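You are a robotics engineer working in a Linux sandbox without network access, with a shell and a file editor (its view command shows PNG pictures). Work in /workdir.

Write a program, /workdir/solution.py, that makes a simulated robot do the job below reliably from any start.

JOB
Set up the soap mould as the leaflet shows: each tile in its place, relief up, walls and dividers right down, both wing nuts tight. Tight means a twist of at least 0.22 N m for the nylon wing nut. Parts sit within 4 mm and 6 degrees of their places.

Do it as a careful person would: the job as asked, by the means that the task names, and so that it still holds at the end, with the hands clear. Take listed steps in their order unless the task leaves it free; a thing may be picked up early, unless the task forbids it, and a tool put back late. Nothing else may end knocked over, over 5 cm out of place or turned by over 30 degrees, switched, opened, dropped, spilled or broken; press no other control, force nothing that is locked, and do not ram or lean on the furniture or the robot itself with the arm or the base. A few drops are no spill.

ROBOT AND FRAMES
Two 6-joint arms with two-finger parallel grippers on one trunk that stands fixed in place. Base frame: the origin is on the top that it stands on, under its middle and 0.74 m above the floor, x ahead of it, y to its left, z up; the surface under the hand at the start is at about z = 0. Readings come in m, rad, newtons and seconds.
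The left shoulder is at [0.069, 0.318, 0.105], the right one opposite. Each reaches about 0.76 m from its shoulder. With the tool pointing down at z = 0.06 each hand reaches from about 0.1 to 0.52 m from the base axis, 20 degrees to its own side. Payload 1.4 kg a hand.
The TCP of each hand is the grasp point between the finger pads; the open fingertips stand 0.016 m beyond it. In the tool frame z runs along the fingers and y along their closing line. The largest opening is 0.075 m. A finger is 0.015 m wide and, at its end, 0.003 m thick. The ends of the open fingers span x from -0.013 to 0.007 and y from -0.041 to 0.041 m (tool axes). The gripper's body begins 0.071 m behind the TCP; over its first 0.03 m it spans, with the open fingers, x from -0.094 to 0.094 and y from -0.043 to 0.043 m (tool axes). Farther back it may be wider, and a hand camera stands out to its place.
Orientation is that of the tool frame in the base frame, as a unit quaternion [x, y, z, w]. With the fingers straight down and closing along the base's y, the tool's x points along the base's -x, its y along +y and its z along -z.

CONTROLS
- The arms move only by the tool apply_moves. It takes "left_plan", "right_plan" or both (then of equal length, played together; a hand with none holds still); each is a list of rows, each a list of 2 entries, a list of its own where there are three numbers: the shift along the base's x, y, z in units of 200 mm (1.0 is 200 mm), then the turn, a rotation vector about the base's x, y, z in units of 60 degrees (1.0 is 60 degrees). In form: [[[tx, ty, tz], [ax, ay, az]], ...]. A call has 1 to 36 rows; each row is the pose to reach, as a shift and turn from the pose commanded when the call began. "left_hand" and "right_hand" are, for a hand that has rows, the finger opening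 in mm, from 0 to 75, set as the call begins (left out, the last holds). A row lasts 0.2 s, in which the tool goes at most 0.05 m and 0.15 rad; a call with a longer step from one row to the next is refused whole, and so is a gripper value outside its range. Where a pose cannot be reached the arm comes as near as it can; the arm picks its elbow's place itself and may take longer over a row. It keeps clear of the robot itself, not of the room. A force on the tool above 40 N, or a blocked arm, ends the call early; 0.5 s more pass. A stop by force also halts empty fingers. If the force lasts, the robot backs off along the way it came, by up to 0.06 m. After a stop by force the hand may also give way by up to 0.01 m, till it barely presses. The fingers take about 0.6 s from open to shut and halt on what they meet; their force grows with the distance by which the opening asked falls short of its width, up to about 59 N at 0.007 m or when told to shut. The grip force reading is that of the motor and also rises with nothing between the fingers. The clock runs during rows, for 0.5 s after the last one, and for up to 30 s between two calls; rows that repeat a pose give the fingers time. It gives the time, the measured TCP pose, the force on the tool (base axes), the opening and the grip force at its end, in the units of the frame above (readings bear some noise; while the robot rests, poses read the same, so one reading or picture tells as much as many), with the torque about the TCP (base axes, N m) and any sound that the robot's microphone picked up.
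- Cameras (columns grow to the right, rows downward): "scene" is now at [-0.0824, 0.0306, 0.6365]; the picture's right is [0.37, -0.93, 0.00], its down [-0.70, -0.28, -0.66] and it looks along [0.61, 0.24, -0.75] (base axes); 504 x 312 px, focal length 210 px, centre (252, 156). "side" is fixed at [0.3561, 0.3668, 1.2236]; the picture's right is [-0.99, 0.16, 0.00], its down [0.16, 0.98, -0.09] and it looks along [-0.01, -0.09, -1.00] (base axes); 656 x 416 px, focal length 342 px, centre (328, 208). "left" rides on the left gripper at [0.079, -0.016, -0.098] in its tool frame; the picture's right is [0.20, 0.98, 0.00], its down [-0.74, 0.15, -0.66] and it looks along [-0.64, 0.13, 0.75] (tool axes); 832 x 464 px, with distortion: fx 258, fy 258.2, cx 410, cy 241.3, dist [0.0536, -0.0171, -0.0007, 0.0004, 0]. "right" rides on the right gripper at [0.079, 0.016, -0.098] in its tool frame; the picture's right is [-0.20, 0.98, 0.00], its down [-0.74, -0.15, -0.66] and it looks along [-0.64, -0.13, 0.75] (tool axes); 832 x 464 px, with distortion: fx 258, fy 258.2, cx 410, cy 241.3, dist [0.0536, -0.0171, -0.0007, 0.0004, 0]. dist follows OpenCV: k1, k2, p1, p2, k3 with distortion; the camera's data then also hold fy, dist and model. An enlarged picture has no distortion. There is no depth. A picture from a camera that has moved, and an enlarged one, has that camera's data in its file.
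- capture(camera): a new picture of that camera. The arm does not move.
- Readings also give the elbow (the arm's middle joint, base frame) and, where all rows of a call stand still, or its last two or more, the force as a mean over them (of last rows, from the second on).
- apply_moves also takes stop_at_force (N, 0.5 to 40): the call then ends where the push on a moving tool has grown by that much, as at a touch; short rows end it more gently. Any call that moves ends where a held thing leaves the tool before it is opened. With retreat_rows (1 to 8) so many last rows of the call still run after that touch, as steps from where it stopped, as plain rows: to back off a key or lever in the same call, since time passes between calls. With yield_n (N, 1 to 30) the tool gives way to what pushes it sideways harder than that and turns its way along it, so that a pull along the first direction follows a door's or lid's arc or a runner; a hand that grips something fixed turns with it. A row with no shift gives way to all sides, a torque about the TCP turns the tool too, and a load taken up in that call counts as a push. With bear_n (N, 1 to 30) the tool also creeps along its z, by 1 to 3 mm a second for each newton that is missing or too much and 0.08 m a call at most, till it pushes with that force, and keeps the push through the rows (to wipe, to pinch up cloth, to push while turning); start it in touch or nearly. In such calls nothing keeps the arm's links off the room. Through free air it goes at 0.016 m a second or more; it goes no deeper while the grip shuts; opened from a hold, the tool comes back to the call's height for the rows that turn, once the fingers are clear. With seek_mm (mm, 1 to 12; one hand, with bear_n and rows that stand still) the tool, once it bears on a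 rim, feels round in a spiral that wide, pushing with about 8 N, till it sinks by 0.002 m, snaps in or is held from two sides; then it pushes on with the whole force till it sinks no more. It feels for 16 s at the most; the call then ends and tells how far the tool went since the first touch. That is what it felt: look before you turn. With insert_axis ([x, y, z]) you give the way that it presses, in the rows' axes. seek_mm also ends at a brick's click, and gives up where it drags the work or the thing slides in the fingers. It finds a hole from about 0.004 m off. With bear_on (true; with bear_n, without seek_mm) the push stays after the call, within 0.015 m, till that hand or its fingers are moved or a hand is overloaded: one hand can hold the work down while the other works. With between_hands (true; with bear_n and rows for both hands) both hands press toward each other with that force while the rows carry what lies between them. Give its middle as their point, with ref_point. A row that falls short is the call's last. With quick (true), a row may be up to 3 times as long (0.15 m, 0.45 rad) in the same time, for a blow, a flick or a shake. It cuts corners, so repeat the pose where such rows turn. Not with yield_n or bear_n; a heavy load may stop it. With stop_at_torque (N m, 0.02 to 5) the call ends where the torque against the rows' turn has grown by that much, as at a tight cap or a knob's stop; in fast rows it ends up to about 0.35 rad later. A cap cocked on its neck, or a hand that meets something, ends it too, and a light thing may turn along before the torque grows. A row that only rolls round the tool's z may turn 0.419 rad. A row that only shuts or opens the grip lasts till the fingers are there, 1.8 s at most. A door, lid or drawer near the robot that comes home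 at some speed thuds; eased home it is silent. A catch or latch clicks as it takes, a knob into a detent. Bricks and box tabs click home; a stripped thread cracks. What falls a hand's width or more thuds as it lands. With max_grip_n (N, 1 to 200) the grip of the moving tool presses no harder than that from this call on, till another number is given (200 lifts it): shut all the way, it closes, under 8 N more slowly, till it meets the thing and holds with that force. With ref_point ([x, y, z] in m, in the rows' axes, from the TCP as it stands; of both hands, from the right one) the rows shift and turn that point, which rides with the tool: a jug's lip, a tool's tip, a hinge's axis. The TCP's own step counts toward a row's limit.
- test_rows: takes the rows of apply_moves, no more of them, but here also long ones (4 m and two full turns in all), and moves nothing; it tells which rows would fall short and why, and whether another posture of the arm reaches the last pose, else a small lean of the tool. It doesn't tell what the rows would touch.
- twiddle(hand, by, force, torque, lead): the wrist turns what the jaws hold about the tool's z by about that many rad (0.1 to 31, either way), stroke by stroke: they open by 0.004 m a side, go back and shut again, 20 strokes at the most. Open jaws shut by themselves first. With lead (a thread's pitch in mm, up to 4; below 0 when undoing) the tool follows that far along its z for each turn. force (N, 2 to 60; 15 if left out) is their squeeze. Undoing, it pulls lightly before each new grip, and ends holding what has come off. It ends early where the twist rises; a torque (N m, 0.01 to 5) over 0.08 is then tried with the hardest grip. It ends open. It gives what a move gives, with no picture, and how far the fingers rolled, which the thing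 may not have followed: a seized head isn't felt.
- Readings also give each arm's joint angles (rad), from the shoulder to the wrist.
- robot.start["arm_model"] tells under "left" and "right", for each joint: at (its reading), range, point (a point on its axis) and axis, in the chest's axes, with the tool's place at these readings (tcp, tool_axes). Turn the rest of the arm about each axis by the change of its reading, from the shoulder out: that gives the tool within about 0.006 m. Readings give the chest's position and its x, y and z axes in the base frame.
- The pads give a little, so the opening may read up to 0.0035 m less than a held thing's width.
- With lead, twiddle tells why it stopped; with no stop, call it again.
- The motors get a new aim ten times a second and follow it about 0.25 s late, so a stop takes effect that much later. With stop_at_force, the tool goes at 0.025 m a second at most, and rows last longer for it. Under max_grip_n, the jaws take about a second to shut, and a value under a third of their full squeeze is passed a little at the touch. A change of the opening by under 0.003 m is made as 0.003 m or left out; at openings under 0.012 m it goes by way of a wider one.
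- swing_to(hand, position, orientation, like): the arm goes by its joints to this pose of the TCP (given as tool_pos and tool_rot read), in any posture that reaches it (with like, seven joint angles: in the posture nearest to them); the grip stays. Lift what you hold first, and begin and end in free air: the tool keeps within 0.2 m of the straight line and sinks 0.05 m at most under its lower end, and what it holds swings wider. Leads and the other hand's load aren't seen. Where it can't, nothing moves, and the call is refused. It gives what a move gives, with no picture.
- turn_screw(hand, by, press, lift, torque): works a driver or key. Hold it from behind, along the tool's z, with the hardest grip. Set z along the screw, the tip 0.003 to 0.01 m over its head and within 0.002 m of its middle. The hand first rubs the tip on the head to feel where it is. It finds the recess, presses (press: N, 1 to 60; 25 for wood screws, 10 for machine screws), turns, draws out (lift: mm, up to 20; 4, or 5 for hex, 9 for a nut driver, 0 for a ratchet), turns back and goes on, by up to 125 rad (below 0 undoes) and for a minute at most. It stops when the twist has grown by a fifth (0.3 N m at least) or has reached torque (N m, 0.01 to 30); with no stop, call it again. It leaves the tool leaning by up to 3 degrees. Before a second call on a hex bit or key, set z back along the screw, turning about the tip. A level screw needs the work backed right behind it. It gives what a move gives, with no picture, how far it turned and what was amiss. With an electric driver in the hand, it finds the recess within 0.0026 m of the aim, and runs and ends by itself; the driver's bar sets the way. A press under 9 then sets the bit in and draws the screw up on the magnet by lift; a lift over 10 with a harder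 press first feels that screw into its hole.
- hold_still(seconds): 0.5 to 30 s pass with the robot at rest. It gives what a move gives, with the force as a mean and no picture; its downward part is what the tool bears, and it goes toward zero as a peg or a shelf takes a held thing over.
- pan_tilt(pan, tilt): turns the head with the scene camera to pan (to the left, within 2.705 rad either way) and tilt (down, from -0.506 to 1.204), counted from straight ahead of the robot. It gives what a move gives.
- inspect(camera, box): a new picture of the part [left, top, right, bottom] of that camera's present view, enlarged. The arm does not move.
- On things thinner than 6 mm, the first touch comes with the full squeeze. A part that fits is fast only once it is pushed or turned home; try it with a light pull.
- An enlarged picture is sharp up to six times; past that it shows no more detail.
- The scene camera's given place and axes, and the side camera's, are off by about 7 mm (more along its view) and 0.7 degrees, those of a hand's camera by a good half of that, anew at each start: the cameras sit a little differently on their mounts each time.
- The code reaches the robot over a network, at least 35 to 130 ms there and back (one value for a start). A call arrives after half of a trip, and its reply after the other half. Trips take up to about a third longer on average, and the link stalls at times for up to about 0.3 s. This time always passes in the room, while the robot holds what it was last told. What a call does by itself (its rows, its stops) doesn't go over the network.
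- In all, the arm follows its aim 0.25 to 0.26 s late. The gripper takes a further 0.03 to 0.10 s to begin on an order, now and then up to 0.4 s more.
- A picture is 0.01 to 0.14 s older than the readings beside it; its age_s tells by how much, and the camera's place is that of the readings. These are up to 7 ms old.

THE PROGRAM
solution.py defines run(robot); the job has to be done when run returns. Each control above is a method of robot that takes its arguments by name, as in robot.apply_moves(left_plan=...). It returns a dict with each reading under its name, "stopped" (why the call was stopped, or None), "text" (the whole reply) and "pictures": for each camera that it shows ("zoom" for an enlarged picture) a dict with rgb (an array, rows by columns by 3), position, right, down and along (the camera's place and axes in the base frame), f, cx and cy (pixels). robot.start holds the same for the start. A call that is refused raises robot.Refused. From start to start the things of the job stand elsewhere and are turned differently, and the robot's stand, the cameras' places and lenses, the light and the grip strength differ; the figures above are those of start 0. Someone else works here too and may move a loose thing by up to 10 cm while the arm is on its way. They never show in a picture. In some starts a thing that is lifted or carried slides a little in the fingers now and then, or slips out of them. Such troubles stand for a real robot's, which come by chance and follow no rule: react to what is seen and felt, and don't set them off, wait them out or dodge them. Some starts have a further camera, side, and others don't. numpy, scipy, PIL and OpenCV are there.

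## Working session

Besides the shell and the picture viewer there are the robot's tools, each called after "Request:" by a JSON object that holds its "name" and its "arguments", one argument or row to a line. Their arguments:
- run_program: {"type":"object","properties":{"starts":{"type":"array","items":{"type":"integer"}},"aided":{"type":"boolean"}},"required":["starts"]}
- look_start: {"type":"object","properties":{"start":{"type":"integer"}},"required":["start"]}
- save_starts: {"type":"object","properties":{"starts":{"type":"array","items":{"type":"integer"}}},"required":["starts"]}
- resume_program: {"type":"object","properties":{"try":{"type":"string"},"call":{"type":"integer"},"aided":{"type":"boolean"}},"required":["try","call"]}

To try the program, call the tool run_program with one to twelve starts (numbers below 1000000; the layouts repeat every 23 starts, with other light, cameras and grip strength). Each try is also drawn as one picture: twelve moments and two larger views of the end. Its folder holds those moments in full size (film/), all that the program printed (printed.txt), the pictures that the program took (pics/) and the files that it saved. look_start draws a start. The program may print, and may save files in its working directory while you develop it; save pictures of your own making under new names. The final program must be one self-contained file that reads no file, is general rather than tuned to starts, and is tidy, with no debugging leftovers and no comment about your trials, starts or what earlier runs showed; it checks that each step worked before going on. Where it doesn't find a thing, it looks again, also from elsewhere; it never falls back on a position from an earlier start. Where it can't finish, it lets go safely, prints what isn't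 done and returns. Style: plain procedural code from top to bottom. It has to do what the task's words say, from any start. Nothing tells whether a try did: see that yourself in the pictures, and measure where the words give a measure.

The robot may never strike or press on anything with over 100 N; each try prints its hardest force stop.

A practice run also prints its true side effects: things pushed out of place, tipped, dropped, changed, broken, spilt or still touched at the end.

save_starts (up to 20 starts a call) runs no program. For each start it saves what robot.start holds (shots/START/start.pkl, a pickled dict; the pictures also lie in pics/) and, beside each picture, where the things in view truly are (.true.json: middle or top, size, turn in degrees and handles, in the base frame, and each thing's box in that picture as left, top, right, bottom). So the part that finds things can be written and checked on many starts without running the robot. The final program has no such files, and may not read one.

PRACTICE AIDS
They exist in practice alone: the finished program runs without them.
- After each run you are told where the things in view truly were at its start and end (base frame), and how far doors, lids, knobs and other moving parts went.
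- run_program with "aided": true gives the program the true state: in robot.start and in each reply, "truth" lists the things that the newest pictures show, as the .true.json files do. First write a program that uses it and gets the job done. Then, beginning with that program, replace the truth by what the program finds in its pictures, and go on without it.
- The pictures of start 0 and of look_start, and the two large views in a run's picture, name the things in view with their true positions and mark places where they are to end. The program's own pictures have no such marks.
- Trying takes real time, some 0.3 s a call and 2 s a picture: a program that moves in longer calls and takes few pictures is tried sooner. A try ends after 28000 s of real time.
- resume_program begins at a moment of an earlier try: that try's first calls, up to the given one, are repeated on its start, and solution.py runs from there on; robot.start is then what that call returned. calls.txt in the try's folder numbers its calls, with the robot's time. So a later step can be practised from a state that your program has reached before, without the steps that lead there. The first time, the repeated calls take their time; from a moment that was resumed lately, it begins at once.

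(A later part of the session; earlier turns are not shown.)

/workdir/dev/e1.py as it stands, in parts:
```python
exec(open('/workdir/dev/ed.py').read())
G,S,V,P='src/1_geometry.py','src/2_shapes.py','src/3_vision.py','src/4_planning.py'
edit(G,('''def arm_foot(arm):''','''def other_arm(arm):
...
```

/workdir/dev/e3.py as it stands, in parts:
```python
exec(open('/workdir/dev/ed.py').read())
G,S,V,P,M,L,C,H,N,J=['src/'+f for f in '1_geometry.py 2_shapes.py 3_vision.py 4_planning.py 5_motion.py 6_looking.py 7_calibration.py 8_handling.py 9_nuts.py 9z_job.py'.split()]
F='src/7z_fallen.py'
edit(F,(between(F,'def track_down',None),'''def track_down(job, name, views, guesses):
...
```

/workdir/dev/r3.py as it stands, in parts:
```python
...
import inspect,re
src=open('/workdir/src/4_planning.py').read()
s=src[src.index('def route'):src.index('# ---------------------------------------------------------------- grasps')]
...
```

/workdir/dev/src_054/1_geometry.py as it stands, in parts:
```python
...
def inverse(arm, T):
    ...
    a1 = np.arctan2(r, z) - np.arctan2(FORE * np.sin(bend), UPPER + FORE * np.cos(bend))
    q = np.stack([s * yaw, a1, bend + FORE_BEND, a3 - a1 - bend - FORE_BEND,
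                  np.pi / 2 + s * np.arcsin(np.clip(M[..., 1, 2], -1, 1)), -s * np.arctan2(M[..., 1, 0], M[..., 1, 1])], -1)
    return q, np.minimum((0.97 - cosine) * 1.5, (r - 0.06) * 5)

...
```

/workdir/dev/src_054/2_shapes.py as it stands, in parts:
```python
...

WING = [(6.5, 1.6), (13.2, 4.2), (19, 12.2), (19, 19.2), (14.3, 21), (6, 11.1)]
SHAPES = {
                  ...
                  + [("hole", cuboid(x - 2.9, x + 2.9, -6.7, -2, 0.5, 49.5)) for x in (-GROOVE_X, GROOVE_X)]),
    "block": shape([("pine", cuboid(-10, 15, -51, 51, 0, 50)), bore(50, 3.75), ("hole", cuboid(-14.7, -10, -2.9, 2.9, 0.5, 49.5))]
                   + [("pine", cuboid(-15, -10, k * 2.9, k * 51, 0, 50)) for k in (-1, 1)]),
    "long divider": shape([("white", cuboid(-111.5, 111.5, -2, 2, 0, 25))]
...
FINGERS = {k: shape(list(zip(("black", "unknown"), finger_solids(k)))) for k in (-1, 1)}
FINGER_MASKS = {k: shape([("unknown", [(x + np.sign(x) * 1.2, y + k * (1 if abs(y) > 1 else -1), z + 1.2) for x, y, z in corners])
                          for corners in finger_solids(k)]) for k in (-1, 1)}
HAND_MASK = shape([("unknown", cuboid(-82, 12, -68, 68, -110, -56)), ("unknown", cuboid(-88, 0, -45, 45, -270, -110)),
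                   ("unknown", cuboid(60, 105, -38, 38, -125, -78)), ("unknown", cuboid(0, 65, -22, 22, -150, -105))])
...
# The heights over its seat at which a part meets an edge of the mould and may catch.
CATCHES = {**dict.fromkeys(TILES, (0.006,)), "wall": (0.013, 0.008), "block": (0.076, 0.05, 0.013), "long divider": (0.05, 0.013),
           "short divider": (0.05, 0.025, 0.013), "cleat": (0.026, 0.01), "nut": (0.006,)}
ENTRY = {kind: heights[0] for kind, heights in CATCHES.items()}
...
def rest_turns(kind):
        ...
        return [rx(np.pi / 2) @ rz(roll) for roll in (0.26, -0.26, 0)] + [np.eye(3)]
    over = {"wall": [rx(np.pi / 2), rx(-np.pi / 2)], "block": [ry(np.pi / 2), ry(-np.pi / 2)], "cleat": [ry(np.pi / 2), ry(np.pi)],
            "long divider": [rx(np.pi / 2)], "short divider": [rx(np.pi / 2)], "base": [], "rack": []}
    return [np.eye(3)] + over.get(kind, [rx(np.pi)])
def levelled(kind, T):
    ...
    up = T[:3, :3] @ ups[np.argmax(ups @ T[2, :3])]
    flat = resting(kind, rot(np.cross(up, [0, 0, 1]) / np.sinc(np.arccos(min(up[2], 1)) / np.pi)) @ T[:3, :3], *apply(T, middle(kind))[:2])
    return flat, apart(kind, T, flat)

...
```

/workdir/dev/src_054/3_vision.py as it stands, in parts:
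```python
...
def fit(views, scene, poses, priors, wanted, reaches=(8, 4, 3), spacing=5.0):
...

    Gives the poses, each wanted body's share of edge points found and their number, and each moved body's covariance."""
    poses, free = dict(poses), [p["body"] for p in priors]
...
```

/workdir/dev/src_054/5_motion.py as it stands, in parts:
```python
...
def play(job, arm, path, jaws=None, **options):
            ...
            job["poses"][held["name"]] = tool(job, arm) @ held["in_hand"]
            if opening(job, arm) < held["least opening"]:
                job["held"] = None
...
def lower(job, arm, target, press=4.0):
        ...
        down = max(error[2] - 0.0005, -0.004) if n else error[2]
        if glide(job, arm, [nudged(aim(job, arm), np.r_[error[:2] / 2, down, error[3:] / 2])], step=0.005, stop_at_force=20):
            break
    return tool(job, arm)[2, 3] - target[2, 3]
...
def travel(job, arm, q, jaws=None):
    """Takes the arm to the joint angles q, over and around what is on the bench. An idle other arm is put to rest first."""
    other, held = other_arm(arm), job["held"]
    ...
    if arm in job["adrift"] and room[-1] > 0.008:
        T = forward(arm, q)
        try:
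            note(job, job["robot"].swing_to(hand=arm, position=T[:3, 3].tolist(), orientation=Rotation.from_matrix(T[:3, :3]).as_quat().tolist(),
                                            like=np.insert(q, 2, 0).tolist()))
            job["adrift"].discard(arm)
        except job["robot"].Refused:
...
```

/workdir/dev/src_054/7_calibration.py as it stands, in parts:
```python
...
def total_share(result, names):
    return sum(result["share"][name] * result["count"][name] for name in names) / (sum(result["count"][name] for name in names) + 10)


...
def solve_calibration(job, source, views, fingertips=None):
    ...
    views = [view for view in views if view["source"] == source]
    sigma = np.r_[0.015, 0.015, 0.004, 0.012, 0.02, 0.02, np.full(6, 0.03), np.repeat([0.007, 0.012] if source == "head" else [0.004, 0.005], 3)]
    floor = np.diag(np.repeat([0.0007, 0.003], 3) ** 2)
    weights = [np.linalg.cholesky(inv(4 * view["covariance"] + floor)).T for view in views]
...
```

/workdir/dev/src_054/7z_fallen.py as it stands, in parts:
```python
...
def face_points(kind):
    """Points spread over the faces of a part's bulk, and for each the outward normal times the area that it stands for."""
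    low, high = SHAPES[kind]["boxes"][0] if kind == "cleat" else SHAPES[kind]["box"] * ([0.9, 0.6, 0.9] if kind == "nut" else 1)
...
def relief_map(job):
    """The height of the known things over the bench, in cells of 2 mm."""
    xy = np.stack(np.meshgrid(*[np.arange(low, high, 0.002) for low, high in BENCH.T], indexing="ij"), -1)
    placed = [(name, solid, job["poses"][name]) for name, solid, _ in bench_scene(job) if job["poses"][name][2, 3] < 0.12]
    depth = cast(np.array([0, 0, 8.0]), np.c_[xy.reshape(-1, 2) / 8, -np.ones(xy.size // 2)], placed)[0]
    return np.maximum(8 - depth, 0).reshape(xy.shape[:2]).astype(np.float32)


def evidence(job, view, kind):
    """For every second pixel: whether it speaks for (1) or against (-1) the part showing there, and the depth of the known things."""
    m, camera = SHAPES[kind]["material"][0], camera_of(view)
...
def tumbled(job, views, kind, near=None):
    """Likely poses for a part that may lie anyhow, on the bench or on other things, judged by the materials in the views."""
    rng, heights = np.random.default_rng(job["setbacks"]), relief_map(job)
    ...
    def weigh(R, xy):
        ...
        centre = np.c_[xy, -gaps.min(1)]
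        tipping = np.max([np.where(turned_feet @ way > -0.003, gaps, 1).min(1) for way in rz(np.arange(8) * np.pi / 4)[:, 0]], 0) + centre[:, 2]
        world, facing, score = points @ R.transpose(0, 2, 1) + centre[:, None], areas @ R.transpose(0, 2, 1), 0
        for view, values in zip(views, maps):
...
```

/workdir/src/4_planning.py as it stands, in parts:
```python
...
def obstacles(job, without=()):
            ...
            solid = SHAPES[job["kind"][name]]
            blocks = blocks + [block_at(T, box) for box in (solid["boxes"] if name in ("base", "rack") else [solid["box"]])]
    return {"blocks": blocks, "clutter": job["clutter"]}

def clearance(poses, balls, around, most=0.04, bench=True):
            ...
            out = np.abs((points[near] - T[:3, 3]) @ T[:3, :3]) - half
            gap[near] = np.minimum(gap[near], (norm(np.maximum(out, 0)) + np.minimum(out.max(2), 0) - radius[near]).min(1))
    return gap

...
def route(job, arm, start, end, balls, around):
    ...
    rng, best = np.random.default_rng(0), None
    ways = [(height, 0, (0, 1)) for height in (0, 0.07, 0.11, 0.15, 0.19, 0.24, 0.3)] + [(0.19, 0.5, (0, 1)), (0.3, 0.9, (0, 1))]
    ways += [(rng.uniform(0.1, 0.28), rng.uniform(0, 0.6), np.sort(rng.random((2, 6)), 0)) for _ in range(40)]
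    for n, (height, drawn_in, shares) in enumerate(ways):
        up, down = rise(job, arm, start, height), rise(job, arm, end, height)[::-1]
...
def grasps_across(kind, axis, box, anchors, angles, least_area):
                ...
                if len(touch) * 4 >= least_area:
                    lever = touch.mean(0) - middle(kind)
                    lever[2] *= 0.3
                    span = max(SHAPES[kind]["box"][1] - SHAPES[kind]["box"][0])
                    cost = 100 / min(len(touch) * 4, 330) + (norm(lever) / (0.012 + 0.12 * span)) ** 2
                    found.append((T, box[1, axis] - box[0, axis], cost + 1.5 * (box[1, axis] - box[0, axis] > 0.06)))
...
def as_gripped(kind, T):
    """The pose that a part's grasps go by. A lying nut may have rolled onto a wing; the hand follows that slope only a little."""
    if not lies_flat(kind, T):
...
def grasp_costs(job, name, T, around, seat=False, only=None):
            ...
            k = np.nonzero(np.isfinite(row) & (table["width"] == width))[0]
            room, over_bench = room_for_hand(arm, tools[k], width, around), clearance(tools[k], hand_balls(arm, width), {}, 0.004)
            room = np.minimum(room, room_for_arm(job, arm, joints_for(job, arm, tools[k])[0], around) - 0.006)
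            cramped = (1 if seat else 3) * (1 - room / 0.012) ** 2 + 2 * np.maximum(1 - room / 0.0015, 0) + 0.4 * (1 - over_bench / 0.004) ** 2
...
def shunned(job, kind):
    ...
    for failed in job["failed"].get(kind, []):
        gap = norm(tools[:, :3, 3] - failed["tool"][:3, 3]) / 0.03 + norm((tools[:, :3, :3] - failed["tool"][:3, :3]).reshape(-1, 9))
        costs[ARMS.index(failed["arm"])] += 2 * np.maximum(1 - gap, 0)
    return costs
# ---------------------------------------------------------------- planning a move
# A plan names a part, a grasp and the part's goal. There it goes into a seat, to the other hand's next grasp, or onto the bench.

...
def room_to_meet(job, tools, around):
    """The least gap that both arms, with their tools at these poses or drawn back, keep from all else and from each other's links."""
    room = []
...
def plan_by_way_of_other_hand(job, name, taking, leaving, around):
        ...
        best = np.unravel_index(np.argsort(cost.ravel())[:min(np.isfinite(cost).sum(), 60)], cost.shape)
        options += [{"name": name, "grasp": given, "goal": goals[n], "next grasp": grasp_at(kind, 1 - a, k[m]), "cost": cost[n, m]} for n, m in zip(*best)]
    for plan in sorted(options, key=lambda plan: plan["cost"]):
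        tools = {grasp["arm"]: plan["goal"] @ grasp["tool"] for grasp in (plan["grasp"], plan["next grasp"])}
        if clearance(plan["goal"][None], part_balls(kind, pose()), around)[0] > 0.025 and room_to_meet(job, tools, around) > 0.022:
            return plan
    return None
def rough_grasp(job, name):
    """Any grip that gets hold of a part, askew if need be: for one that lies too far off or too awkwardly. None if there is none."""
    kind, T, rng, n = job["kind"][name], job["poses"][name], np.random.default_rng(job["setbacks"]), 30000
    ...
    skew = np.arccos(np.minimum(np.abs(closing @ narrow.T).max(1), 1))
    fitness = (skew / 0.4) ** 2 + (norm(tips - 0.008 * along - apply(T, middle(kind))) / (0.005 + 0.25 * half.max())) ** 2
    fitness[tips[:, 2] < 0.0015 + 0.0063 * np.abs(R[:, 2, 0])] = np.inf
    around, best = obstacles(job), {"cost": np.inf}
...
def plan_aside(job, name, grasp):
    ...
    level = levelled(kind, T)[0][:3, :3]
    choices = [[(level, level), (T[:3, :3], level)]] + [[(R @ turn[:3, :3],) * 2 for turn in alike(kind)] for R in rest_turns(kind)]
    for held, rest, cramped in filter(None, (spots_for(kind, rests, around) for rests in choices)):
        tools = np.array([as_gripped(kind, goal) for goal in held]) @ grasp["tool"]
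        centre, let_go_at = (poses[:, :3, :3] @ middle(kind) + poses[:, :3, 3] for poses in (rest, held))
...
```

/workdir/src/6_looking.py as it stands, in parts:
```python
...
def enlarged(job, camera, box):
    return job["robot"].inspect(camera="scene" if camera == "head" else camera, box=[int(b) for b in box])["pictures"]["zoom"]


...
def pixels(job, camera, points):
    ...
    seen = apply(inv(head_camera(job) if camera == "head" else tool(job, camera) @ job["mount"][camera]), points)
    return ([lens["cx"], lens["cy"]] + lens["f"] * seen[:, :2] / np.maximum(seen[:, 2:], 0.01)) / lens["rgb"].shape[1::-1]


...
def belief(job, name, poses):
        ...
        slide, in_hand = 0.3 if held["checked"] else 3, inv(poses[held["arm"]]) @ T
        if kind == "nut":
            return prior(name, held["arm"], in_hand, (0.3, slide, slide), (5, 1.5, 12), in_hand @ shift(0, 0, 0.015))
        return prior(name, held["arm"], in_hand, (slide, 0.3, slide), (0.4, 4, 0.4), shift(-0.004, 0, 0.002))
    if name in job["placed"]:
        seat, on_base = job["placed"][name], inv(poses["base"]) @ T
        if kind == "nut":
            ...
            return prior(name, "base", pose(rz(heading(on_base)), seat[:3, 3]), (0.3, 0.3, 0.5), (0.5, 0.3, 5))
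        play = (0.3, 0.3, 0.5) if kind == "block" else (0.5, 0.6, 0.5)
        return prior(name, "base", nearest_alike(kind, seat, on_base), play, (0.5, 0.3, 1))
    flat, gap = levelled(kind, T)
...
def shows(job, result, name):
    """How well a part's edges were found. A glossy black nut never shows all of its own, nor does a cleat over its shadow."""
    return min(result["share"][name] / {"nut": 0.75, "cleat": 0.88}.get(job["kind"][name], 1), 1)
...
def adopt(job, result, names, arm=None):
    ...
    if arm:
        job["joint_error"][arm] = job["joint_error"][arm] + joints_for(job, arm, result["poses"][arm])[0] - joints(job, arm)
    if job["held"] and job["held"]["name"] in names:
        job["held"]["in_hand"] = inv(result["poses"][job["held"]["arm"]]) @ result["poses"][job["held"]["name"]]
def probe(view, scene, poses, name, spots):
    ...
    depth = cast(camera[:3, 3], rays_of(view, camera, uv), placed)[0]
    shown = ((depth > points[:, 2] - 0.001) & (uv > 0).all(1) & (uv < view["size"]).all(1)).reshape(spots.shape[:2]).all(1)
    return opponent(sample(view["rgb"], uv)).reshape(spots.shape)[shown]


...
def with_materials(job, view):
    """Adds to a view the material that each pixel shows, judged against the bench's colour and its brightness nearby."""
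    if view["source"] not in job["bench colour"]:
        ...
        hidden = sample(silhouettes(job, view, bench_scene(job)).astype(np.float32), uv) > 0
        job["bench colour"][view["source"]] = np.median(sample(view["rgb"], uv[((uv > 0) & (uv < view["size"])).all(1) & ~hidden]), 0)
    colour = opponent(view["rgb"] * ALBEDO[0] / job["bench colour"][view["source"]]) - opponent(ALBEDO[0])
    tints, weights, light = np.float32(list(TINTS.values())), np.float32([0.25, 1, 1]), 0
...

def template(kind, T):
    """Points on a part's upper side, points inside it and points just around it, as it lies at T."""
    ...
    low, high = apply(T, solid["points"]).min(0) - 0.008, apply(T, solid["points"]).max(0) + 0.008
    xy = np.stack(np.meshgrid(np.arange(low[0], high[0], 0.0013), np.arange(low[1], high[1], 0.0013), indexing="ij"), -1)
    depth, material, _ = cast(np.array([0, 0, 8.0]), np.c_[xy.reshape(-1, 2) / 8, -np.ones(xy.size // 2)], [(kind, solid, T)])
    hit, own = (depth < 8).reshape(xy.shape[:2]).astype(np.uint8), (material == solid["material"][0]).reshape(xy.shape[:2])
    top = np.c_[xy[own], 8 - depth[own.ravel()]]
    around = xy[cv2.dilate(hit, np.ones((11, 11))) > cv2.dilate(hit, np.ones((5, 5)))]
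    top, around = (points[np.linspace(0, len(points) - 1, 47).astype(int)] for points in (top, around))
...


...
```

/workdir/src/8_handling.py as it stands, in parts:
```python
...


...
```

```bash
cd /workdir; cp -r src dev/src_056; python - <<'E'
exec(open('/workdir/dev/ed.py').read())
edit('src/1_geometry.py',('''    q = np.stack([s * yaw, a1, bend + FORE_BEND, a3 - a1 - bend - FORE_BEND,
                  np.pi / 2 + s * np.arcsin(np.clip(M[..., 1, 2], -1, 1)), -s * np.arctan2(M[..., 1, 0], M[..., 1, 1])], -1)
''','''    swing, roll = np.arcsin(np.clip(M[..., 1, 2], -1, 1)), np.arctan2(M[..., 1, 0], M[..., 1, 1])
    q = np.stack([s * yaw, a1, bend + FORE_BEND, a3 - a1 - bend - FORE_BEND, np.pi / 2 + s * swing, -s * roll], -1)
'''))
edit('src/2_shapes.py',('''bore(50, 3.75), ("hole", cuboid(-14.7, -10, -2.9, 2.9, 0.5, 49.5))]
''','''bore(50, 3.75)]
                   + [("hole", cuboid(-14.7, -10, -2.9, 2.9, 0.5, 49.5))]
'''),('''FINGER_MASKS = {k: shape([("unknown", [(x + np.sign(x) * 1.2, y + k * (1 if abs(y) > 1 else -1), z + 1.2) for x, y, z in corners])
                          for corners in finger_solids(k)]) for k in (-1, 1)}
''','''FINGER_MASKS = {k: shape([("unknown", padded(corners, k)) for corners in finger_solids(k)]) for k in (-1, 1)}
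'''),('''WING = [''','''def padded(corners, k):
    return [(x + np.sign(x) * 1.2, y + k * (1 if abs(y) > 1 else -1), z + 1.2) for x, y, z in corners]


WING = ['''),
('''"block": (0.076, 0.05, 0.013), "long divider": (0.05, 0.013),
           "short divider": (0.05, 0.025, 0.013), "cleat"''','''"block": (0.076, 0.05, 0.013),
           "long divider": (0.05, 0.013), "short divider": (0.05, 0.025, 0.013), "cleat"'''),
('''ry(-np.pi / 2)], "cleat": [ry(np.pi / 2), ry(np.pi)],
            "long divider": [rx(np.pi / 2)], "short divider": [rx(np.pi / 2)], "base"''','''ry(-np.pi / 2)],
            "cleat": [ry(np.pi / 2), ry(np.pi)], **dict.fromkeys(DIVIDERS, [rx(np.pi / 2)]), "base"'''),
('''    flat = resting(kind, rot(np.cross(up, [0, 0, 1]) / np.sinc(np.arccos(min(up[2], 1)) / np.pi)) @ T[:3, :3], *apply(T, middle(kind))[:2])
''','''    righting = rot(np.cross(up, [0, 0, 1]) / np.sinc(np.arccos(min(up[2], 1)) / np.pi))
    flat = resting(kind, righting @ T[:3, :3], *apply(T, middle(kind))[:2])
'''))
edit('src/3_vision.py',("each wanted body's share of edge points found and their number, and each moved body's covariance.","each wanted body's number of edge points and share found, and each moved body's covariance."))
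edit('src/4_planning.py',
("A lying nut may have rolled onto a wing; the hand follows that slope only a little.","The hand follows only part of a lying nut's roll onto one wing."),
("# A plan names a part, a grasp and the part's goal. There it goes into a seat, to the other hand's next grasp, or onto the bench.","# A plan names a part, a grasp and a goal. There the part goes into a seat, to the other hand or onto the bench."),
("The least gap that both arms, with their tools at these poses or drawn back, keep from all else and from each other's links.","The least gap that both arms keep from each other's links and all else, at these tool poses or drawn back."),
('''        options += [{"name": name, "grasp": given, "goal": goals[n], "next grasp": grasp_at(kind, 1 - a, k[m]), "cost": cost[n, m]} for n, m in zip(*best)]
''','''        for n, m in zip(*best):
            taken = grasp_at(kind, 1 - a, k[m])
            options.append({"name": name, "grasp": given, "goal": goals[n], "next grasp": taken, "cost": cost[n, m]})
'''),
("Any grip that gets hold of a part, askew if need be: for one that lies too far off or too awkwardly. None if there is none.","Any grip, askew if need be, on a part that lies too far off or too awkwardly for a proper one; or None."),
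('''            room, over_bench = room_for_hand(arm, tools[k], width, around), clearance(tools[k], hand_balls(arm, width), {}, 0.004)
''','''            over_bench = clearance(tools[k], hand_balls(arm, width), {}, 0.004)
            room = room_for_hand(arm, tools[k], width, around)
'''),
('''    ways = [(height, 0, (0, 1)) for height in (0, 0.07, 0.11, 0.15, 0.19, 0.24, 0.3)] + [(0.19, 0.5, (0, 1)), (0.3, 0.9, (0, 1))]
''','''    ways = [(height, 0, (0, 1)) for height in (0, 0.07, 0.11, 0.15, 0.19, 0.24, 0.3)]
    ways += [(0.19, 0.5, (0, 1)), (0.3, 0.9, (0, 1))]
'''),
('''            blocks = blocks + [block_at(T, box) for box in (solid["boxes"] if name in ("base", "rack") else [solid["box"]])]
''','''            boxes = solid["boxes"] if name in ("base", "rack") else [solid["box"]]
            blocks = blocks + [block_at(T, box) for box in boxes]
'''),
('''            gap[near] = np.minimum(gap[near], (norm(np.maximum(out, 0)) + np.minimum(out.max(2), 0) - radius[near]).min(1))
''','''            distance = norm(np.maximum(out, 0)) + np.minimum(out.max(2), 0)
            gap[near] = np.minimum(gap[near], (distance - radius[near]).min(1))
'''),
('''        gap = norm(tools[:, :3, 3] - failed["tool"][:3, 3]) / 0.03 + norm((tools[:, :3, :3] - failed["tool"][:3, :3]).reshape(-1, 9))
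''','''        change = tools - failed["tool"]
        gap = norm(change[:, :3, 3]) / 0.03 + norm(change[:, :3, :3].reshape(-1, 9))
'''),
('''    fitness = (skew / 0.4) ** 2 + (norm(tips - 0.008 * along - apply(T, middle(kind))) / (0.005 + 0.25 * half.max())) ** 2
''','''    off_centre = norm(tips - 0.008 * along - apply(T, middle(kind)))
    fitness = (skew / 0.4) ** 2 + (off_centre / (0.005 + 0.25 * half.max())) ** 2
'''),
('''    choices = [[(level, level), (T[:3, :3], level)]] + [[(R @ turn[:3, :3],) * 2 for turn in alike(kind)] for R in rest_turns(kind)]
''','''    choices = [[(level, level), (T[:3, :3], level)]]
    choices += [[(R @ turn[:3, :3],) * 2 for turn in alike(kind)] for R in rest_turns(kind)]
'''),
('''        if clearance(plan["goal"][None], part_balls(kind, pose()), around)[0] > 0.025 and room_to_meet(job, tools, around) > 0.022:
''','''        room_for_part = clearance(plan["goal"][None], part_balls(kind, pose()), around)[0]
        if room_for_part > 0.025 and room_to_meet(job, tools, around) > 0.022:
'''),
('''                    lever = touch.mean(0) - middle(kind)
                    lever[2] *= 0.3
''','''                    off_centre = (touch.mean(0) - middle(kind)) * [1, 1, 0.3]
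'''),("(norm(lever) /","(norm(off_centre) /"),
)
edit('src/5_motion.py',("over and around what is on the bench. An idle other arm is put to rest first.","clear of all things. An idle other arm is put to rest first."),
('''            note(job, job["robot"].swing_to(hand=arm, position=T[:3, 3].tolist(), orientation=Rotation.from_matrix(T[:3, :3]).as_quat().tolist(),
                                            like=np.insert(q, 2, 0).tolist()))
''','''            note(job, job["robot"].swing_to(hand=arm, position=position, orientation=orientation, like=like))
'''),('''        T = forward(arm, q)
        try:''','''        T, like = forward(arm, q), np.insert(q, 2, 0).tolist()
        position, orientation = T[:3, 3].tolist(), Rotation.from_matrix(T[:3, :3]).as_quat().tolist()
        try:'''),
('''        if glide(job, arm, [nudged(aim(job, arm), np.r_[error[:2] / 2, down, error[3:] / 2])], step=0.005, stop_at_force=20):
''','''        deeper = nudged(aim(job, arm), np.r_[error[:2] / 2, down, error[3:] / 2])
        if glide(job, arm, [deeper], step=0.005, stop_at_force=20):
'''))
edit('src/6_looking.py',("A glossy black nut never shows all of its own, nor does a cleat over its shadow.","A glossy nut never shows all of them, nor does a cleat."),
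("Adds to a view the material that each pixel shows, judged against the bench's colour and its brightness nearby.","Adds to a view the material that each pixel shows, judged against the bench's colour and nearby brightness."),
('''        job["bench colour"][view["source"]] = np.median(sample(view["rgb"], uv[((uv > 0) & (uv < view["size"])).all(1) & ~hidden]), 0)
''','''        shown = ((uv > 0) & (uv < view["size"])).all(1) & ~hidden
        job["bench colour"][view["source"]] = np.median(sample(view["rgb"], uv[shown]), 0)
'''),
('''    return job["robot"].inspect(camera="scene" if camera == "head" else camera, box=[int(b) for b in box])["pictures"]["zoom"]
''','''    reply = job["robot"].inspect(camera="scene" if camera == "head" else camera, box=[int(b) for b in box])
    return reply["pictures"]["zoom"]
'''),
('''    return ([lens["cx"], lens["cy"]] + lens["f"] * seen[:, :2] / np.maximum(seen[:, 2:], 0.01)) / lens["rgb"].shape[1::-1]
''','''    uv = [lens["cx"], lens["cy"]] + lens["f"] * seen[:, :2] / np.maximum(seen[:, 2:], 0.01)
    return uv / lens["rgb"].shape[1::-1]
'''),
('''        job["joint_error"][arm] = job["joint_error"][arm] + joints_for(job, arm, result["poses"][arm])[0] - joints(job, arm)
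''','''        seen = joints_for(job, arm, result["poses"][arm])[0]
        job["joint_error"][arm] = job["joint_error"][arm] + seen - joints(job, arm)
'''),
('''    shown = ((depth > points[:, 2] - 0.001) & (uv > 0).all(1) & (uv < view["size"]).all(1)).reshape(spots.shape[:2]).all(1)
    return opponent(sample(view["rgb"], uv)).reshape(spots.shape)[shown]
''','''    shown = (depth > points[:, 2] - 0.001) & (uv > 0).all(1) & (uv < view["size"]).all(1)
    return opponent(sample(view["rgb"], uv)).reshape(spots.shape)[shown.reshape(spots.shape[:2]).all(1)]
'''),
('''    xy = np.stack(np.meshgrid(np.arange(low[0], high[0], 0.0013), np.arange(low[1], high[1], 0.0013), indexing="ij"), -1)
    depth, material, _ = cast(np.array([0, 0, 8.0]), np.c_[xy.reshape(-1, 2) / 8, -np.ones(xy.size // 2)], [(kind, solid, T)])
    hit, own = (depth < 8).reshape(xy.shape[:2]).astype(np.uint8), (material == solid["material"][0]).reshape(xy.shape[:2])
    top = np.c_[xy[own], 8 - depth[own.ravel()]]
''','''    xy = cells(low[:2], high[:2], 0.0013)
    height, material = from_above(xy, [(kind, solid, T)])
    hit, own = (height > 0).astype(np.uint8), material == solid["material"][0]
    top = np.c_[xy[own], height[own]]
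'''),
('''def template(kind, T):''','''def cells(low, high, size):
    return np.stack(np.meshgrid(*[np.arange(a, b, size) for a, b in zip(low, high)], indexing="ij"), -1)


def from_above(xy, placed):
    """The height and the material of what lies over each cell."""
    depth, material, _ = cast(np.array([0, 0, 8.0]), np.c_[xy.reshape(-1, 2) / 8, -np.ones(xy.size // 2)], placed)
    return (8 - depth).reshape(xy.shape[:2]), material.reshape(xy.shape[:2])


def template(kind, T):'''),
('''    xy = np.stack(np.meshgrid(*[np.arange(low, high, CELL) for low, high in BENCH.T], indexing="ij"), -1)
''','''    xy = cells(*BENCH, CELL)
'''),
('''    xy = rng.permutation(xy[np.unique(np.round(xy / (0.012 if kind == "base" else 0.005)), axis=0, return_index=True)[1]])[:1500]
''','''    spacing = 0.012 if kind == "base" else 0.005
    xy = rng.permutation(xy[np.unique(np.round(xy / spacing), axis=0, return_index=True)[1]])[:1500]
'''),
('''        world = np.stack(np.broadcast_arrays(d[:, :1] + c * points[:, 0] - s * points[:, 1], d[:, 1:2] + s * points[:, 0] + c * points[:, 1], points[:, 2]), -1)
        uv = project(view, (world.astype(np.float32) - camera[:3, 3].astype(np.float32)) @ camera[:3, :3].astype(np.float32))
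''','''        x, y, z = points.T
        world = np.stack(np.broadcast_arrays(d[:, :1] + c * x - s * y, d[:, 1:2] + s * x + c * y, z), -1)
        uv = project(view, (np.float32(world) - np.float32(camera[:3, 3])) @ np.float32(camera[:3, :3]))
'''),
('''            if (norm(gaps[:, :2]) + radius * np.abs(np.sin(gaps[:, 2] / (1 + (kind == "nut"))))).min() > 0.006 + 0.12 * radius:
''','''            swung = radius * np.abs(np.sin(gaps[:, 2] / (1 + (kind == "nut"))))
            if (norm(gaps[:, :2]) + swung).min() > 0.006 + 0.12 * radius:
'''),
('''    job["clutter"] = CELL * (cv2.distanceTransform(free, cv2.DIST_L2, 5) - cv2.distanceTransform(1 - free, cv2.DIST_L2, 5)).clip(-250, 250)
''','''    inside, outside = (cv2.distanceTransform(mask, cv2.DIST_L2, 5) for mask in (free, 1 - free))
    job["clutter"] = CELL * (inside - outside).clip(-250, 250)
'''),
('''        play = (0.3, 0.3, 0.5) if kind == "block" else (0.5, 0.6, 0.5)
        return prior(name, "base", nearest_alike(kind, seat, on_base), play, (0.5, 0.3, 1))''','''        slack = (0.3, 0.3, 0.5) if kind == "block" else (0.5, 0.6, 0.5)
        return prior(name, "base", nearest_alike(kind, seat, on_base), slack, (0.5, 0.3, 1))'''),
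('''        if kind == "nut":
            return prior(name, "base", pose(rz(heading(on_base)), np.r_[seat[:2, 3], on_base[2, 3]]), (0.3, 0.3, 3), (2, 2, 10))
        if kind == "cleat":
            return prior(name, "base", pose(rz(heading(on_base)), seat[:3, 3]), (0.3, 0.3, 0.5), (0.5, 0.3, 5))
''','''        swung = rz(heading(on_base))
        if kind == "nut":
            return prior(name, "base", pose(swung, np.r_[seat[:2, 3], on_base[2, 3]]), (0.3, 0.3, 3), (2, 2, 10))
        if kind == "cleat":
            return prior(name, "base", pose(swung, seat[:3, 3]), (0.3, 0.3, 0.5), (0.5, 0.3, 5))
'''))
edit('src/7_calibration.py',('''    return sum(result["share"][name] * result["count"][name] for name in names) / (sum(result["count"][name] for name in names) + 10)
''','''    found = sum(result["share"][name] * result["count"][name] for name in names)
    return found / (sum(result["count"][name] for name in names) + 10)
'''),
('''    sigma = np.r_[0.015, 0.015, 0.004, 0.012, 0.02, 0.02, np.full(6, 0.03), np.repeat([0.007, 0.012] if source == "head" else [0.004, 0.005], 3)]
''','''    mount_sigma = np.repeat([0.007, 0.012] if source == "head" else [0.004, 0.005], 3)
    sigma = np.r_[0.015, 0.015, 0.004, 0.012, 0.02, 0.02, np.full(6, 0.03), mount_sigma]
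'''))
edit('src/7z_fallen.py',("Points spread over the faces of a part's bulk, and for each the outward normal times the area that it stands for.","Points spread over the faces of a part's bulk, and for each the outward normal times its share of area."),
("For every second pixel: whether it speaks for (1) or against (-1) the part showing there, and the depth of the known things.","For every second pixel: whether it speaks for (1) or against (-1) the part, and the known things' depth."),
("on the bench or on other things, judged by the materials in the views.","even on other things, judged by the materials in the views."),
('''        tipping = np.max([np.where(turned_feet @ way > -0.003, gaps, 1).min(1) for way in rz(np.arange(8) * np.pi / 4)[:, 0]], 0) + centre[:, 2]
''','''        ways = rz(np.arange(8) * np.pi / 4)[:, 0]
        tipping = np.max([np.where(turned_feet @ way > -0.003, gaps, 1).min(1) for way in ways], 0) + centre[:, 2]
'''),
('''    xy = np.stack(np.meshgrid(*[np.arange(low, high, 0.002) for low, high in BENCH.T], indexing="ij"), -1)
''',''),
('''    depth = cast(np.array([0, 0, 8.0]), np.c_[xy.reshape(-1, 2) / 8, -np.ones(xy.size // 2)], placed)[0]
    return np.maximum(8 - depth, 0).reshape(xy.shape[:2]).astype(np.float32)
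''','''    return np.maximum(from_above(cells(*BENCH, 0.002), placed)[0], 0).astype(np.float32)
'''))
edit('src/8_handling.py',("Takes the part and lifts it, unless it is a wall that needs just a push. Gives False if it lies so differently that a new plan is needed.","Takes the part and lifts it, unless it is a wall that needs just a push. Gives False if a new plan is needed."),
("Fits the hand, the mould and a part that is held or has just been put down to pictures from the hand and the head.","Fits the hand, the mould and a part that is held or just put down to pictures from the hand and the head."),
("Where to take a part that is at T and goes to goal, allowing for how the walls, grooves and slots that take it truly stand.","Where to take a part that is at T and goes to goal, allowing for how the walls, grooves and slots stand."),
('''        along = np.clip(np.mean([(to_goal @ T)[0, 3] for T in placed_of(job, "wall")]) - ends[:, 0].mean(), -0.0005, 0.0005) + ends[:, 0].mean()
''','''        by_blocks, by_walls = ends[:, 0].mean(), np.mean([(to_goal @ T)[0, 3] for T in placed_of(job, "wall")])
        along = np.clip(by_walls, by_blocks - 0.0005, by_blocks + 0.0005)
'''),
('''            rise = apply(before[name], middle(kind))[2] - apply(poses[name], middle(kind))[2]
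            lying = belief(job, name, dict(poses, **{name: shift(0, 0, rise) @ poses[name]}))''','''            sunk = apply(before[name], middle(kind))[2] - apply(poses[name], middle(kind))[2]
            lying = belief(job, name, dict(poses, **{name: shift(0, 0, sunk) @ poses[name]}))'''),
('''    job["held"] = dict(grasp, name=name, in_hand=in_hand, checked=False, setbacks=0, **{"least opening": max(width - 0.008, width / 3) * (0.15 if rough else 1)})
''','''    least_opening = max(width - 0.008, width / 3) * (0.15 if rough else 1)
    job["held"] = dict(grasp, name=name, in_hand=in_hand, checked=False, setbacks=0, least_opening=least_opening)
'''))
edit('src/5_motion.py',('held["least opening"]','held["least_opening"]'))
edit('src/9_nuts.py',("Turns the hand about the stud to a heading, once the jaws are as asked. Shortens the stroke where the arm falls short.","Sets the jaws, then turns the hand about the stud to a heading. Shortens a stroke that is out of reach."),
("Turns a nut that sits on its stud, stroke by stroke, till it is tight on the cleat or has dragged the cleat askew.","Turns a nut that sits on its stud, stroke by stroke, till it is tight or has dragged the cleat askew."))
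edit('src/9z_job.py',("Fits the rack and its dividers as one, taking what looked like the long divider for either row. Gives their merits.","Fits the rack and its dividers as one, trying the supposed long divider as either row. Gives their merits."),
("Goes through the leaflet's steps, and takes stock after each setback. Ends when all is done or nothing comes of many tries.","Goes through the leaflet's steps, taking stock after each setback, till all is done or many tries fail."))
E
for f in src/[0-9]*.py; do python dev/wrap.py $f >dev/w_$(basename $f); diff $f dev/w_$(basename $f) | grep '^>' | cut -c3- | sed 's/^    //' > dev/d_$(basename $f).txt; done; cat dev/d_[1-5]*
```

```text
       "long divider": (0.05, 0.013), "short divider": (0.05, 0.025, 0.013),
       "cleat": (0.026, 0.01), "nut": (0.006,)}
return {"body": body, "parent": parent, "nominal": nominal, "sigma": sigma,
        "frame": pose(p=nominal[:3, 3]) if frame is None else frame}
stray = max(np.median(norm(places(d[:50], view, points) - places(d[:1], view, points)))
            for view, points, _, _ in seen)
for z, back, thickness in ((-16, -30, 9), (-23, -34, 12), (-31, -40, 15),
                           (-39, -48, 19), (-47, -58, 23), (-55, -72, 27)):
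PALM_BALLS = np.vstack([grid(np.linspace(-62, -6, 4), np.linspace(-42, 42, 5), [-80], 17),
                    grid([-86], np.linspace(-42, 42, 5), [-73], 17),
            (pose(), [[-0.05, -0.04, 0], [0.025, 0.04, 0.115]]),
            (pose(), [[-0.05, -0.055, 0], [0.055, 0.055, 0.04]])]
BODY_BOXES = np.array([[(-102, -60, -97), (11, 60, -57)], [(-94, -50, -290), (6, 50, -97)],
                   [(0, -41, -140), (108, 41, -78)]]) / 1000
pad = np.array([(x, 0, z) for z in np.arange(15, -20, -2.0)
                for x in np.arange(6.5, -5 - 0.79 * (16 - z), -2.0)]) / 1000
    ways = [(1, box, at((-18, 0, 18), [0], (3.8, 6.5, 9.2)), 70),
            (0, box, at([0], (-10, 0, 10), (3.8, 6.5, 9.2)), 70)]
    ways = [(1, box, at((-85, -60, -18, 0, 18, 60, 85), [0], [25]), 150),
            (2, box, on_edges((-128, -100, -70, -35, 0, 35, 70, 100, 128), 4.5), 90)]
    ways = [(0, box, at([0], (-30, -15, 0, 15, 30), (18, 25, 32)), 150),
            (2, box, at((-3, 3), (-36, -20, 20, 36), [25]), 150)]
    ways = [(1, box, at((-70, -12, 0, 12, 70), [0], (18, 25, 32)), 150),
            (2, box, on_edges((-100, -80, -58, -12, 12, 58, 80, 100), 1.2), 20)]
    ways = [(1, box, at((-36, -28, -20, -12, 12, 20, 28, 36), [0], (18, 27, 34)), 150),
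            (2, box, on_edges((-46, -32, -18, 18, 32, 46), 1.2), 20)]
    ways = [(0, box, at([0], (-60, -40, -20, 0, 20, 40, 60), (13, 16, 19)), 90),
            (2, box, at((-5, 5), (-45, -20, 20, 45), [17]), 120)]
return np.min([clearance(tools @ shift(0, 0, -back), hand_balls(arm, width), around, 0.012, False)
               for back in (0, 0.02, 0.045)], 0)
margin = np.min([joints_for(job, arm, T)[1]
                 for T in (tools, shift(0, 0, lift) @ tools, tools @ shift(0, 0, -0.025))], 0)
return np.where((margin > 0.025) & (lean < 1.1),
                0.1 / np.clip(margin + 0.02, 0.01, 0.3) + (lean / 0.6) ** 2, np.inf)
costs = (np.array([reach_cost(job, arm, tools, ENTRY[kind] + 0.008 if seat else 0.025) for arm in ARMS])
         + table["cost"] / 2)
        cramped = ((1 if seat else 3) * (1 - room / 0.012) ** 2
                   + 2 * np.maximum(1 - room / 0.0015, 0) + 0.4 * (1 - over_bench / 0.004) ** 2)
common = np.argsort(table["cost"] + 9 * ~table["upright"] * (kind != "nut")
                    + np.random.default_rng(0).random(len(table["cost"])))
    put, take = (np.vstack([bench_costs(job, kind, poses[n:n + 100], k) for n in range(0, len(poses), 100)])
                 for poses in (held, rest))
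        over_bench[tilt] = np.where(clearance(row, hand_balls("left", 0.05), {}) > 0.0002,
                                    GRASPS[kind]["cost"][k] / 2, np.inf)
        going = clearance(inv(tools[n]) @ given["tool"] @ back,
                          hand_balls(given["arm"], min(given["width"] + HAND_OVER_GAP, 0.075)),
    room += [clearance(poses, hand_balls(arm, 0.06), near),
             room_for_arm(job, arm, joints_for(job, arm, poses)[0], near)]
airborne = pose(Rotation.random(12000, rng).as_matrix(),
                rng.uniform((0.18, -0.25, 0.08), (0.46, 0.3, 0.26), (12000, 3)))
    margin = np.minimum(margin_to_meet(job, ARMS[1 - a], goals[:, None] @ table["tool"][k]),
                        margin_to_meet(job, ARMS[a], reached[a])[:, None])
    cost = (np.where(margin > 0.08, 0.3 / np.clip(margin, 0.01, 0.4), np.inf)
            + (12 * centre[:, 2] + 2 * over_mould)[:, None])
closing = np.vstack([rng.choice(np.vstack([narrow, -narrow]), n // 3),
                     rz(rng.uniform(0, 2 * np.pi, n - n // 3))[:, 1]])
        room = np.minimum(room_for_hand(arm, tools[k], width, around),
                          room_for_arm(job, arm, joints_for(job, arm, tools[k])[0], around))
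        plan = {"name": name, "grasp": grasp_at(kind, a, g),
                "goal": goals[k], "seat": seats[n][1], "cost": total.min()}
    around["blocks"] = (around["blocks"] + hand_blocks(tool(job, other), opening(job, other))
                        + link_blocks(job, other, joints(job, other)))
```

```bash
cd /workdir; cat dev/d_[6-9]*
```

```text
robot = [(new, solid, local) if name == old else ("bench", solid, poses[name] @ local)
         for name, solid, local in scene[len(bench_scene(job)):]]
     "long divider": flanked([(x, y, z) for x in (-GROOVE_X, GROOVE_X)
                              for y in (-2, 2) for z in (30, 35, 40, 45)], [8, 0, 0]),
view.update(material=np.uint8([MATERIALS.index(m) for m in TINTS])[nearest],
            lit=colour[..., 0] > tints[..., 0].mean(1)[nearest])
slots = [job["poses"]["rack"] @ shift(x, y, RACK_TOP)
         for x, y in RACK_SLOTS.get(kind, []) if "rack" in job["poses"]]
return any(kind == other and norm(apply(T, middle(kind)) - place) < 0.025 and job["setbacks"] < when + 3
           for other, place, when in job["in vain"])
found = [(score, T, view) for view in views for R in turns
         for score, T in candidates(job, view, kind, R) if not ruled_out(job, kind, T)]
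    poses = search([view], scene, poses, [name], {name}, (2.5, 2.5, 0),
                   (0, 0, 0.15 / norm(np.ptp(SHAPES[kind]["box"], axis=0)) * 1.5))
R = (rz(bearing) @ ry(-rng.uniform(-0.2, 0.9, n))
     @ rx(rng.uniform(-0.45, 0.45, n)) @ rz(rng.uniform(-1.2, 1.2, n)) @ DOWN)
room = np.minimum(clearance(tools, hand_balls(arm, 0.075), obstacles(job)),
                  room_for_arm(job, arm, q, obstacles(job)))
    start = search([view], scene, poses, [body], names, spread * mm,
                   spread * degrees, view["pose"] @ shift(0, 0, 0.1))
priors = [prior(view["body"], None, view["pose"], 6, 0.6) for view in views] + [belief(job, name, poses)
                                                                                for name in names]
    alone = fit([view], bench_scene(job), start,
                [prior(view["body"], None, start[view["body"]], 10, 2)], names, (2,), 6.0)
    job["stand"][source], job["mount"][source] = (nudged(np.eye(4), stand),
                                                  nudged(job["nominal mount"][source], mount))
low, high = (SHAPES[kind]["boxes"][0] if kind == "cleat"
             else SHAPES[kind]["box"] * ([0.9, 0.6, 0.9] if kind == "nut" else 1))
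        steps = [side[k:k + 1] if k == axis else low[k] + (np.arange(n) + 0.5) / n * (high - low)[k]
                 for k, n in enumerate(counts)]
placed = [(name, solid, job["poses"][name])
          for name, solid, _ in bench_scene(job) if job["poses"][name][2, 3] < 0.12]
depth, material, _ = cast(camera[:3, 3], rays,
                          [(name, solid, poses[name] @ local) for name, solid, local in bench_scene(job)])
return np.dstack([cv2.GaussianBlur(value.astype(np.float32), (0, 0), 1),
                  depth.reshape(own.shape)]).astype(np.float32)
    xy = (camera[:2, 3]
          + rays[:, :2] * (rng.uniform(0, 0.07, (len(rays), 1)) - camera[2, 3]) / np.minimum(rays[:, 2:], -0.01))
R = (rz(rng.uniform(0, 2 * np.pi, n)) @ rx(rng.normal(size=n) * rng.choice([0, 0.15, 0.5], n))
     @ rz(rng.uniform(0, 2 * np.pi, n)))
score, centre = (np.concatenate(column)
                 for column in zip(*[weigh(R[k:k + 1000], xy[k:k + 1000]) for k in range(0, n, 1000)]))
        if (len(keep) < count
            and (norm(centre[keep] - centre[k]) + norm(extent[keep] - extent[k])).min(initial=1) > 0.25 * radius):
    steps = rng.normal(size=(len(keep), 1200 // count, 5)) * size * rng.choice([0, 0.5, 1.5],
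                                                                               (len(keep), 1200 // count, 5))
        start = search(views, scene, dict(poses, **{name: levelled(kind, T)[0] if level else T}),
                       [name], {name}, *spread)
        result = fit(views, scene, start,
                     [belief(job, name, start) if level else prior(name, None, start[name], 5, 5)],
                     {name}, (5, 3, 3), 3.0)
        tries.append((likely * shows(job, result, name) * min(result["count"][name] / 60, 1) ** 0.3,
                      result["poses"][name]))
        result = fit([view], bench_scene(job), poses_with(job, [view]),
                     [prior(view["body"], None, view["pose"], 1, 0.2)], landmarks(job), (5, 3))
merit, T = best_guess(job, views, name,
                      [T for T in guesses + tumbled(job, views, kind) if not ruled_out(job, kind, T)])
    places = [apply(T, middle(kind))] + [place
                                         for place in places if norm((place - apply(T, middle(kind)))[:2]) > 0.05]
        poses = search([view], scene, before, [name], {name}, (mm, mm, 1),
                       (0.3, roll, yaw_spread(kind, mm * 0.7)), frame)
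    lift = np.clip(STUD_TOP / 1000 - outline(job, name)[:, 2].min(), lift,
                   ENTRY[kind] + 0.01 + lift * (kind in TILES + ("nut",)))
        poses = search(views[:1], scene, poses, [arm] + [name] * held,
                       set(bodies[:-1]), 1.5 * spread, 0.2 * spread, frame=goal)
return {name: min(apply(inv(goal) @ job["poses"][name], ends), key=norm)[1]
        for name in job["placed"] if job["kind"][name] == "wall"}
rows = [pose(p=a * long + c * short) @ turned(start, rot(b * rock + d * swivel), apply(T, middle(kind)))
        for a, b, c, d in waves]
    past_last_edge = (top < CATCHES[kind][-1] - 0.0005
                      and norm(offset(T, goal)[:2]) < (0.0015 if kind in ("nut", "wall") else 0.003))
    clear_of_studs = shift(-0.1 * seat[0, 3] * (kind in TILES), 0,
                           ENTRY[kind] + (0.032 if kind == "long divider" else 0.018))
    for lean in [np.zeros(3)] + [rz(way * np.pi / 4) @ [size, 0, 0]
                                 for size in (0.07, 0.14, 0.2) for way in range(8)]:
        stroke = {"arm": arm, "centre": centre, "lean": rot(lean),
                  "trim": np.zeros(6), "press": -0.001, "idle": [0.08], "snug": False}
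        tried = sum(arm == other["arm"] and norm(rotvec(other["lean"]) - lean) < 0.1
                    for other in job["failed"].get("stroke", []))
priors = [prior(arm, None, likely, (3, 3, 1.5), (0.15, 0.15, 0.5))] + [belief(job, other, before)
                                                                       for other in others[1:]]
    poses = (search([view], scene, before, [arm], set(others), spread, spread / 10, before[name])
             if spread else before)
            poses = dict(result["poses"],
                         **{name: on_stud(job, job["placed"][name], height, heading(before[name]) + turn)})
        stopped = sweep(job, stroke,
                        max(stroke_yaw(job, stroke) - 0.13 * (jaws is None), stroke["last"]), jaws, -press)
        if (abs(np.sin(heading(inv(job["poses"]["base"]) @ job["poses"][cleat]))) > ASKEW
            and job["squared"].count(cleat) < 3):
    sweep(job, stroke, stroke["first"] + (behind - np.pi) * (behind > (1.75 if n else 0.6)), lift=RAISED
          if n else 0.03)
       "lens": dict(start["pictures"], head=start["pictures"]["scene"]),
       "head": camera_pose(start["pictures"]["scene"]),
       "bench colour": {}, "walls": [],
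       "clutter": np.ones(np.ceil(np.diff(BENCH, axis=0)[0] / CELL).astype(int), np.float32),
       "kind": {"base": "base", "rack": "rack"}, "poses": {},
       "last seen": {}, "held": None, "placed": {}, "tight": set(),
job["nominal mount"] = dict({arm: inv(read_pose(job, arm)) @ camera_pose(job["lens"][arm]) for arm in ARMS},
                            head=np.eye(4))
loose = [name for name in parts(job) if name not in job["placed"]
         and not (job["held"] and job["held"]["name"] == name)]
lost = ([name for name in loose if name not in job["poses"]]
        + out_of_place(job, views, [name for name in loose if name in job["poses"]]))
        guesses += [on_stud(job, seat, 0.004, yaw) for _, seat in empty(job, STEPS[-1])
                    for yaw in np.arange(4) * np.pi / 4]
exposed = [name for name in job["placed"]
           if job["kind"][name] in TILES + ("wall",) and not placed_of(job, "long divider")]
undone = ([f"{name} is not in place" for name in parts(job) if name not in job["placed"]]
          + [f"{name} is not tight" for name in loose_nuts(job)])
```

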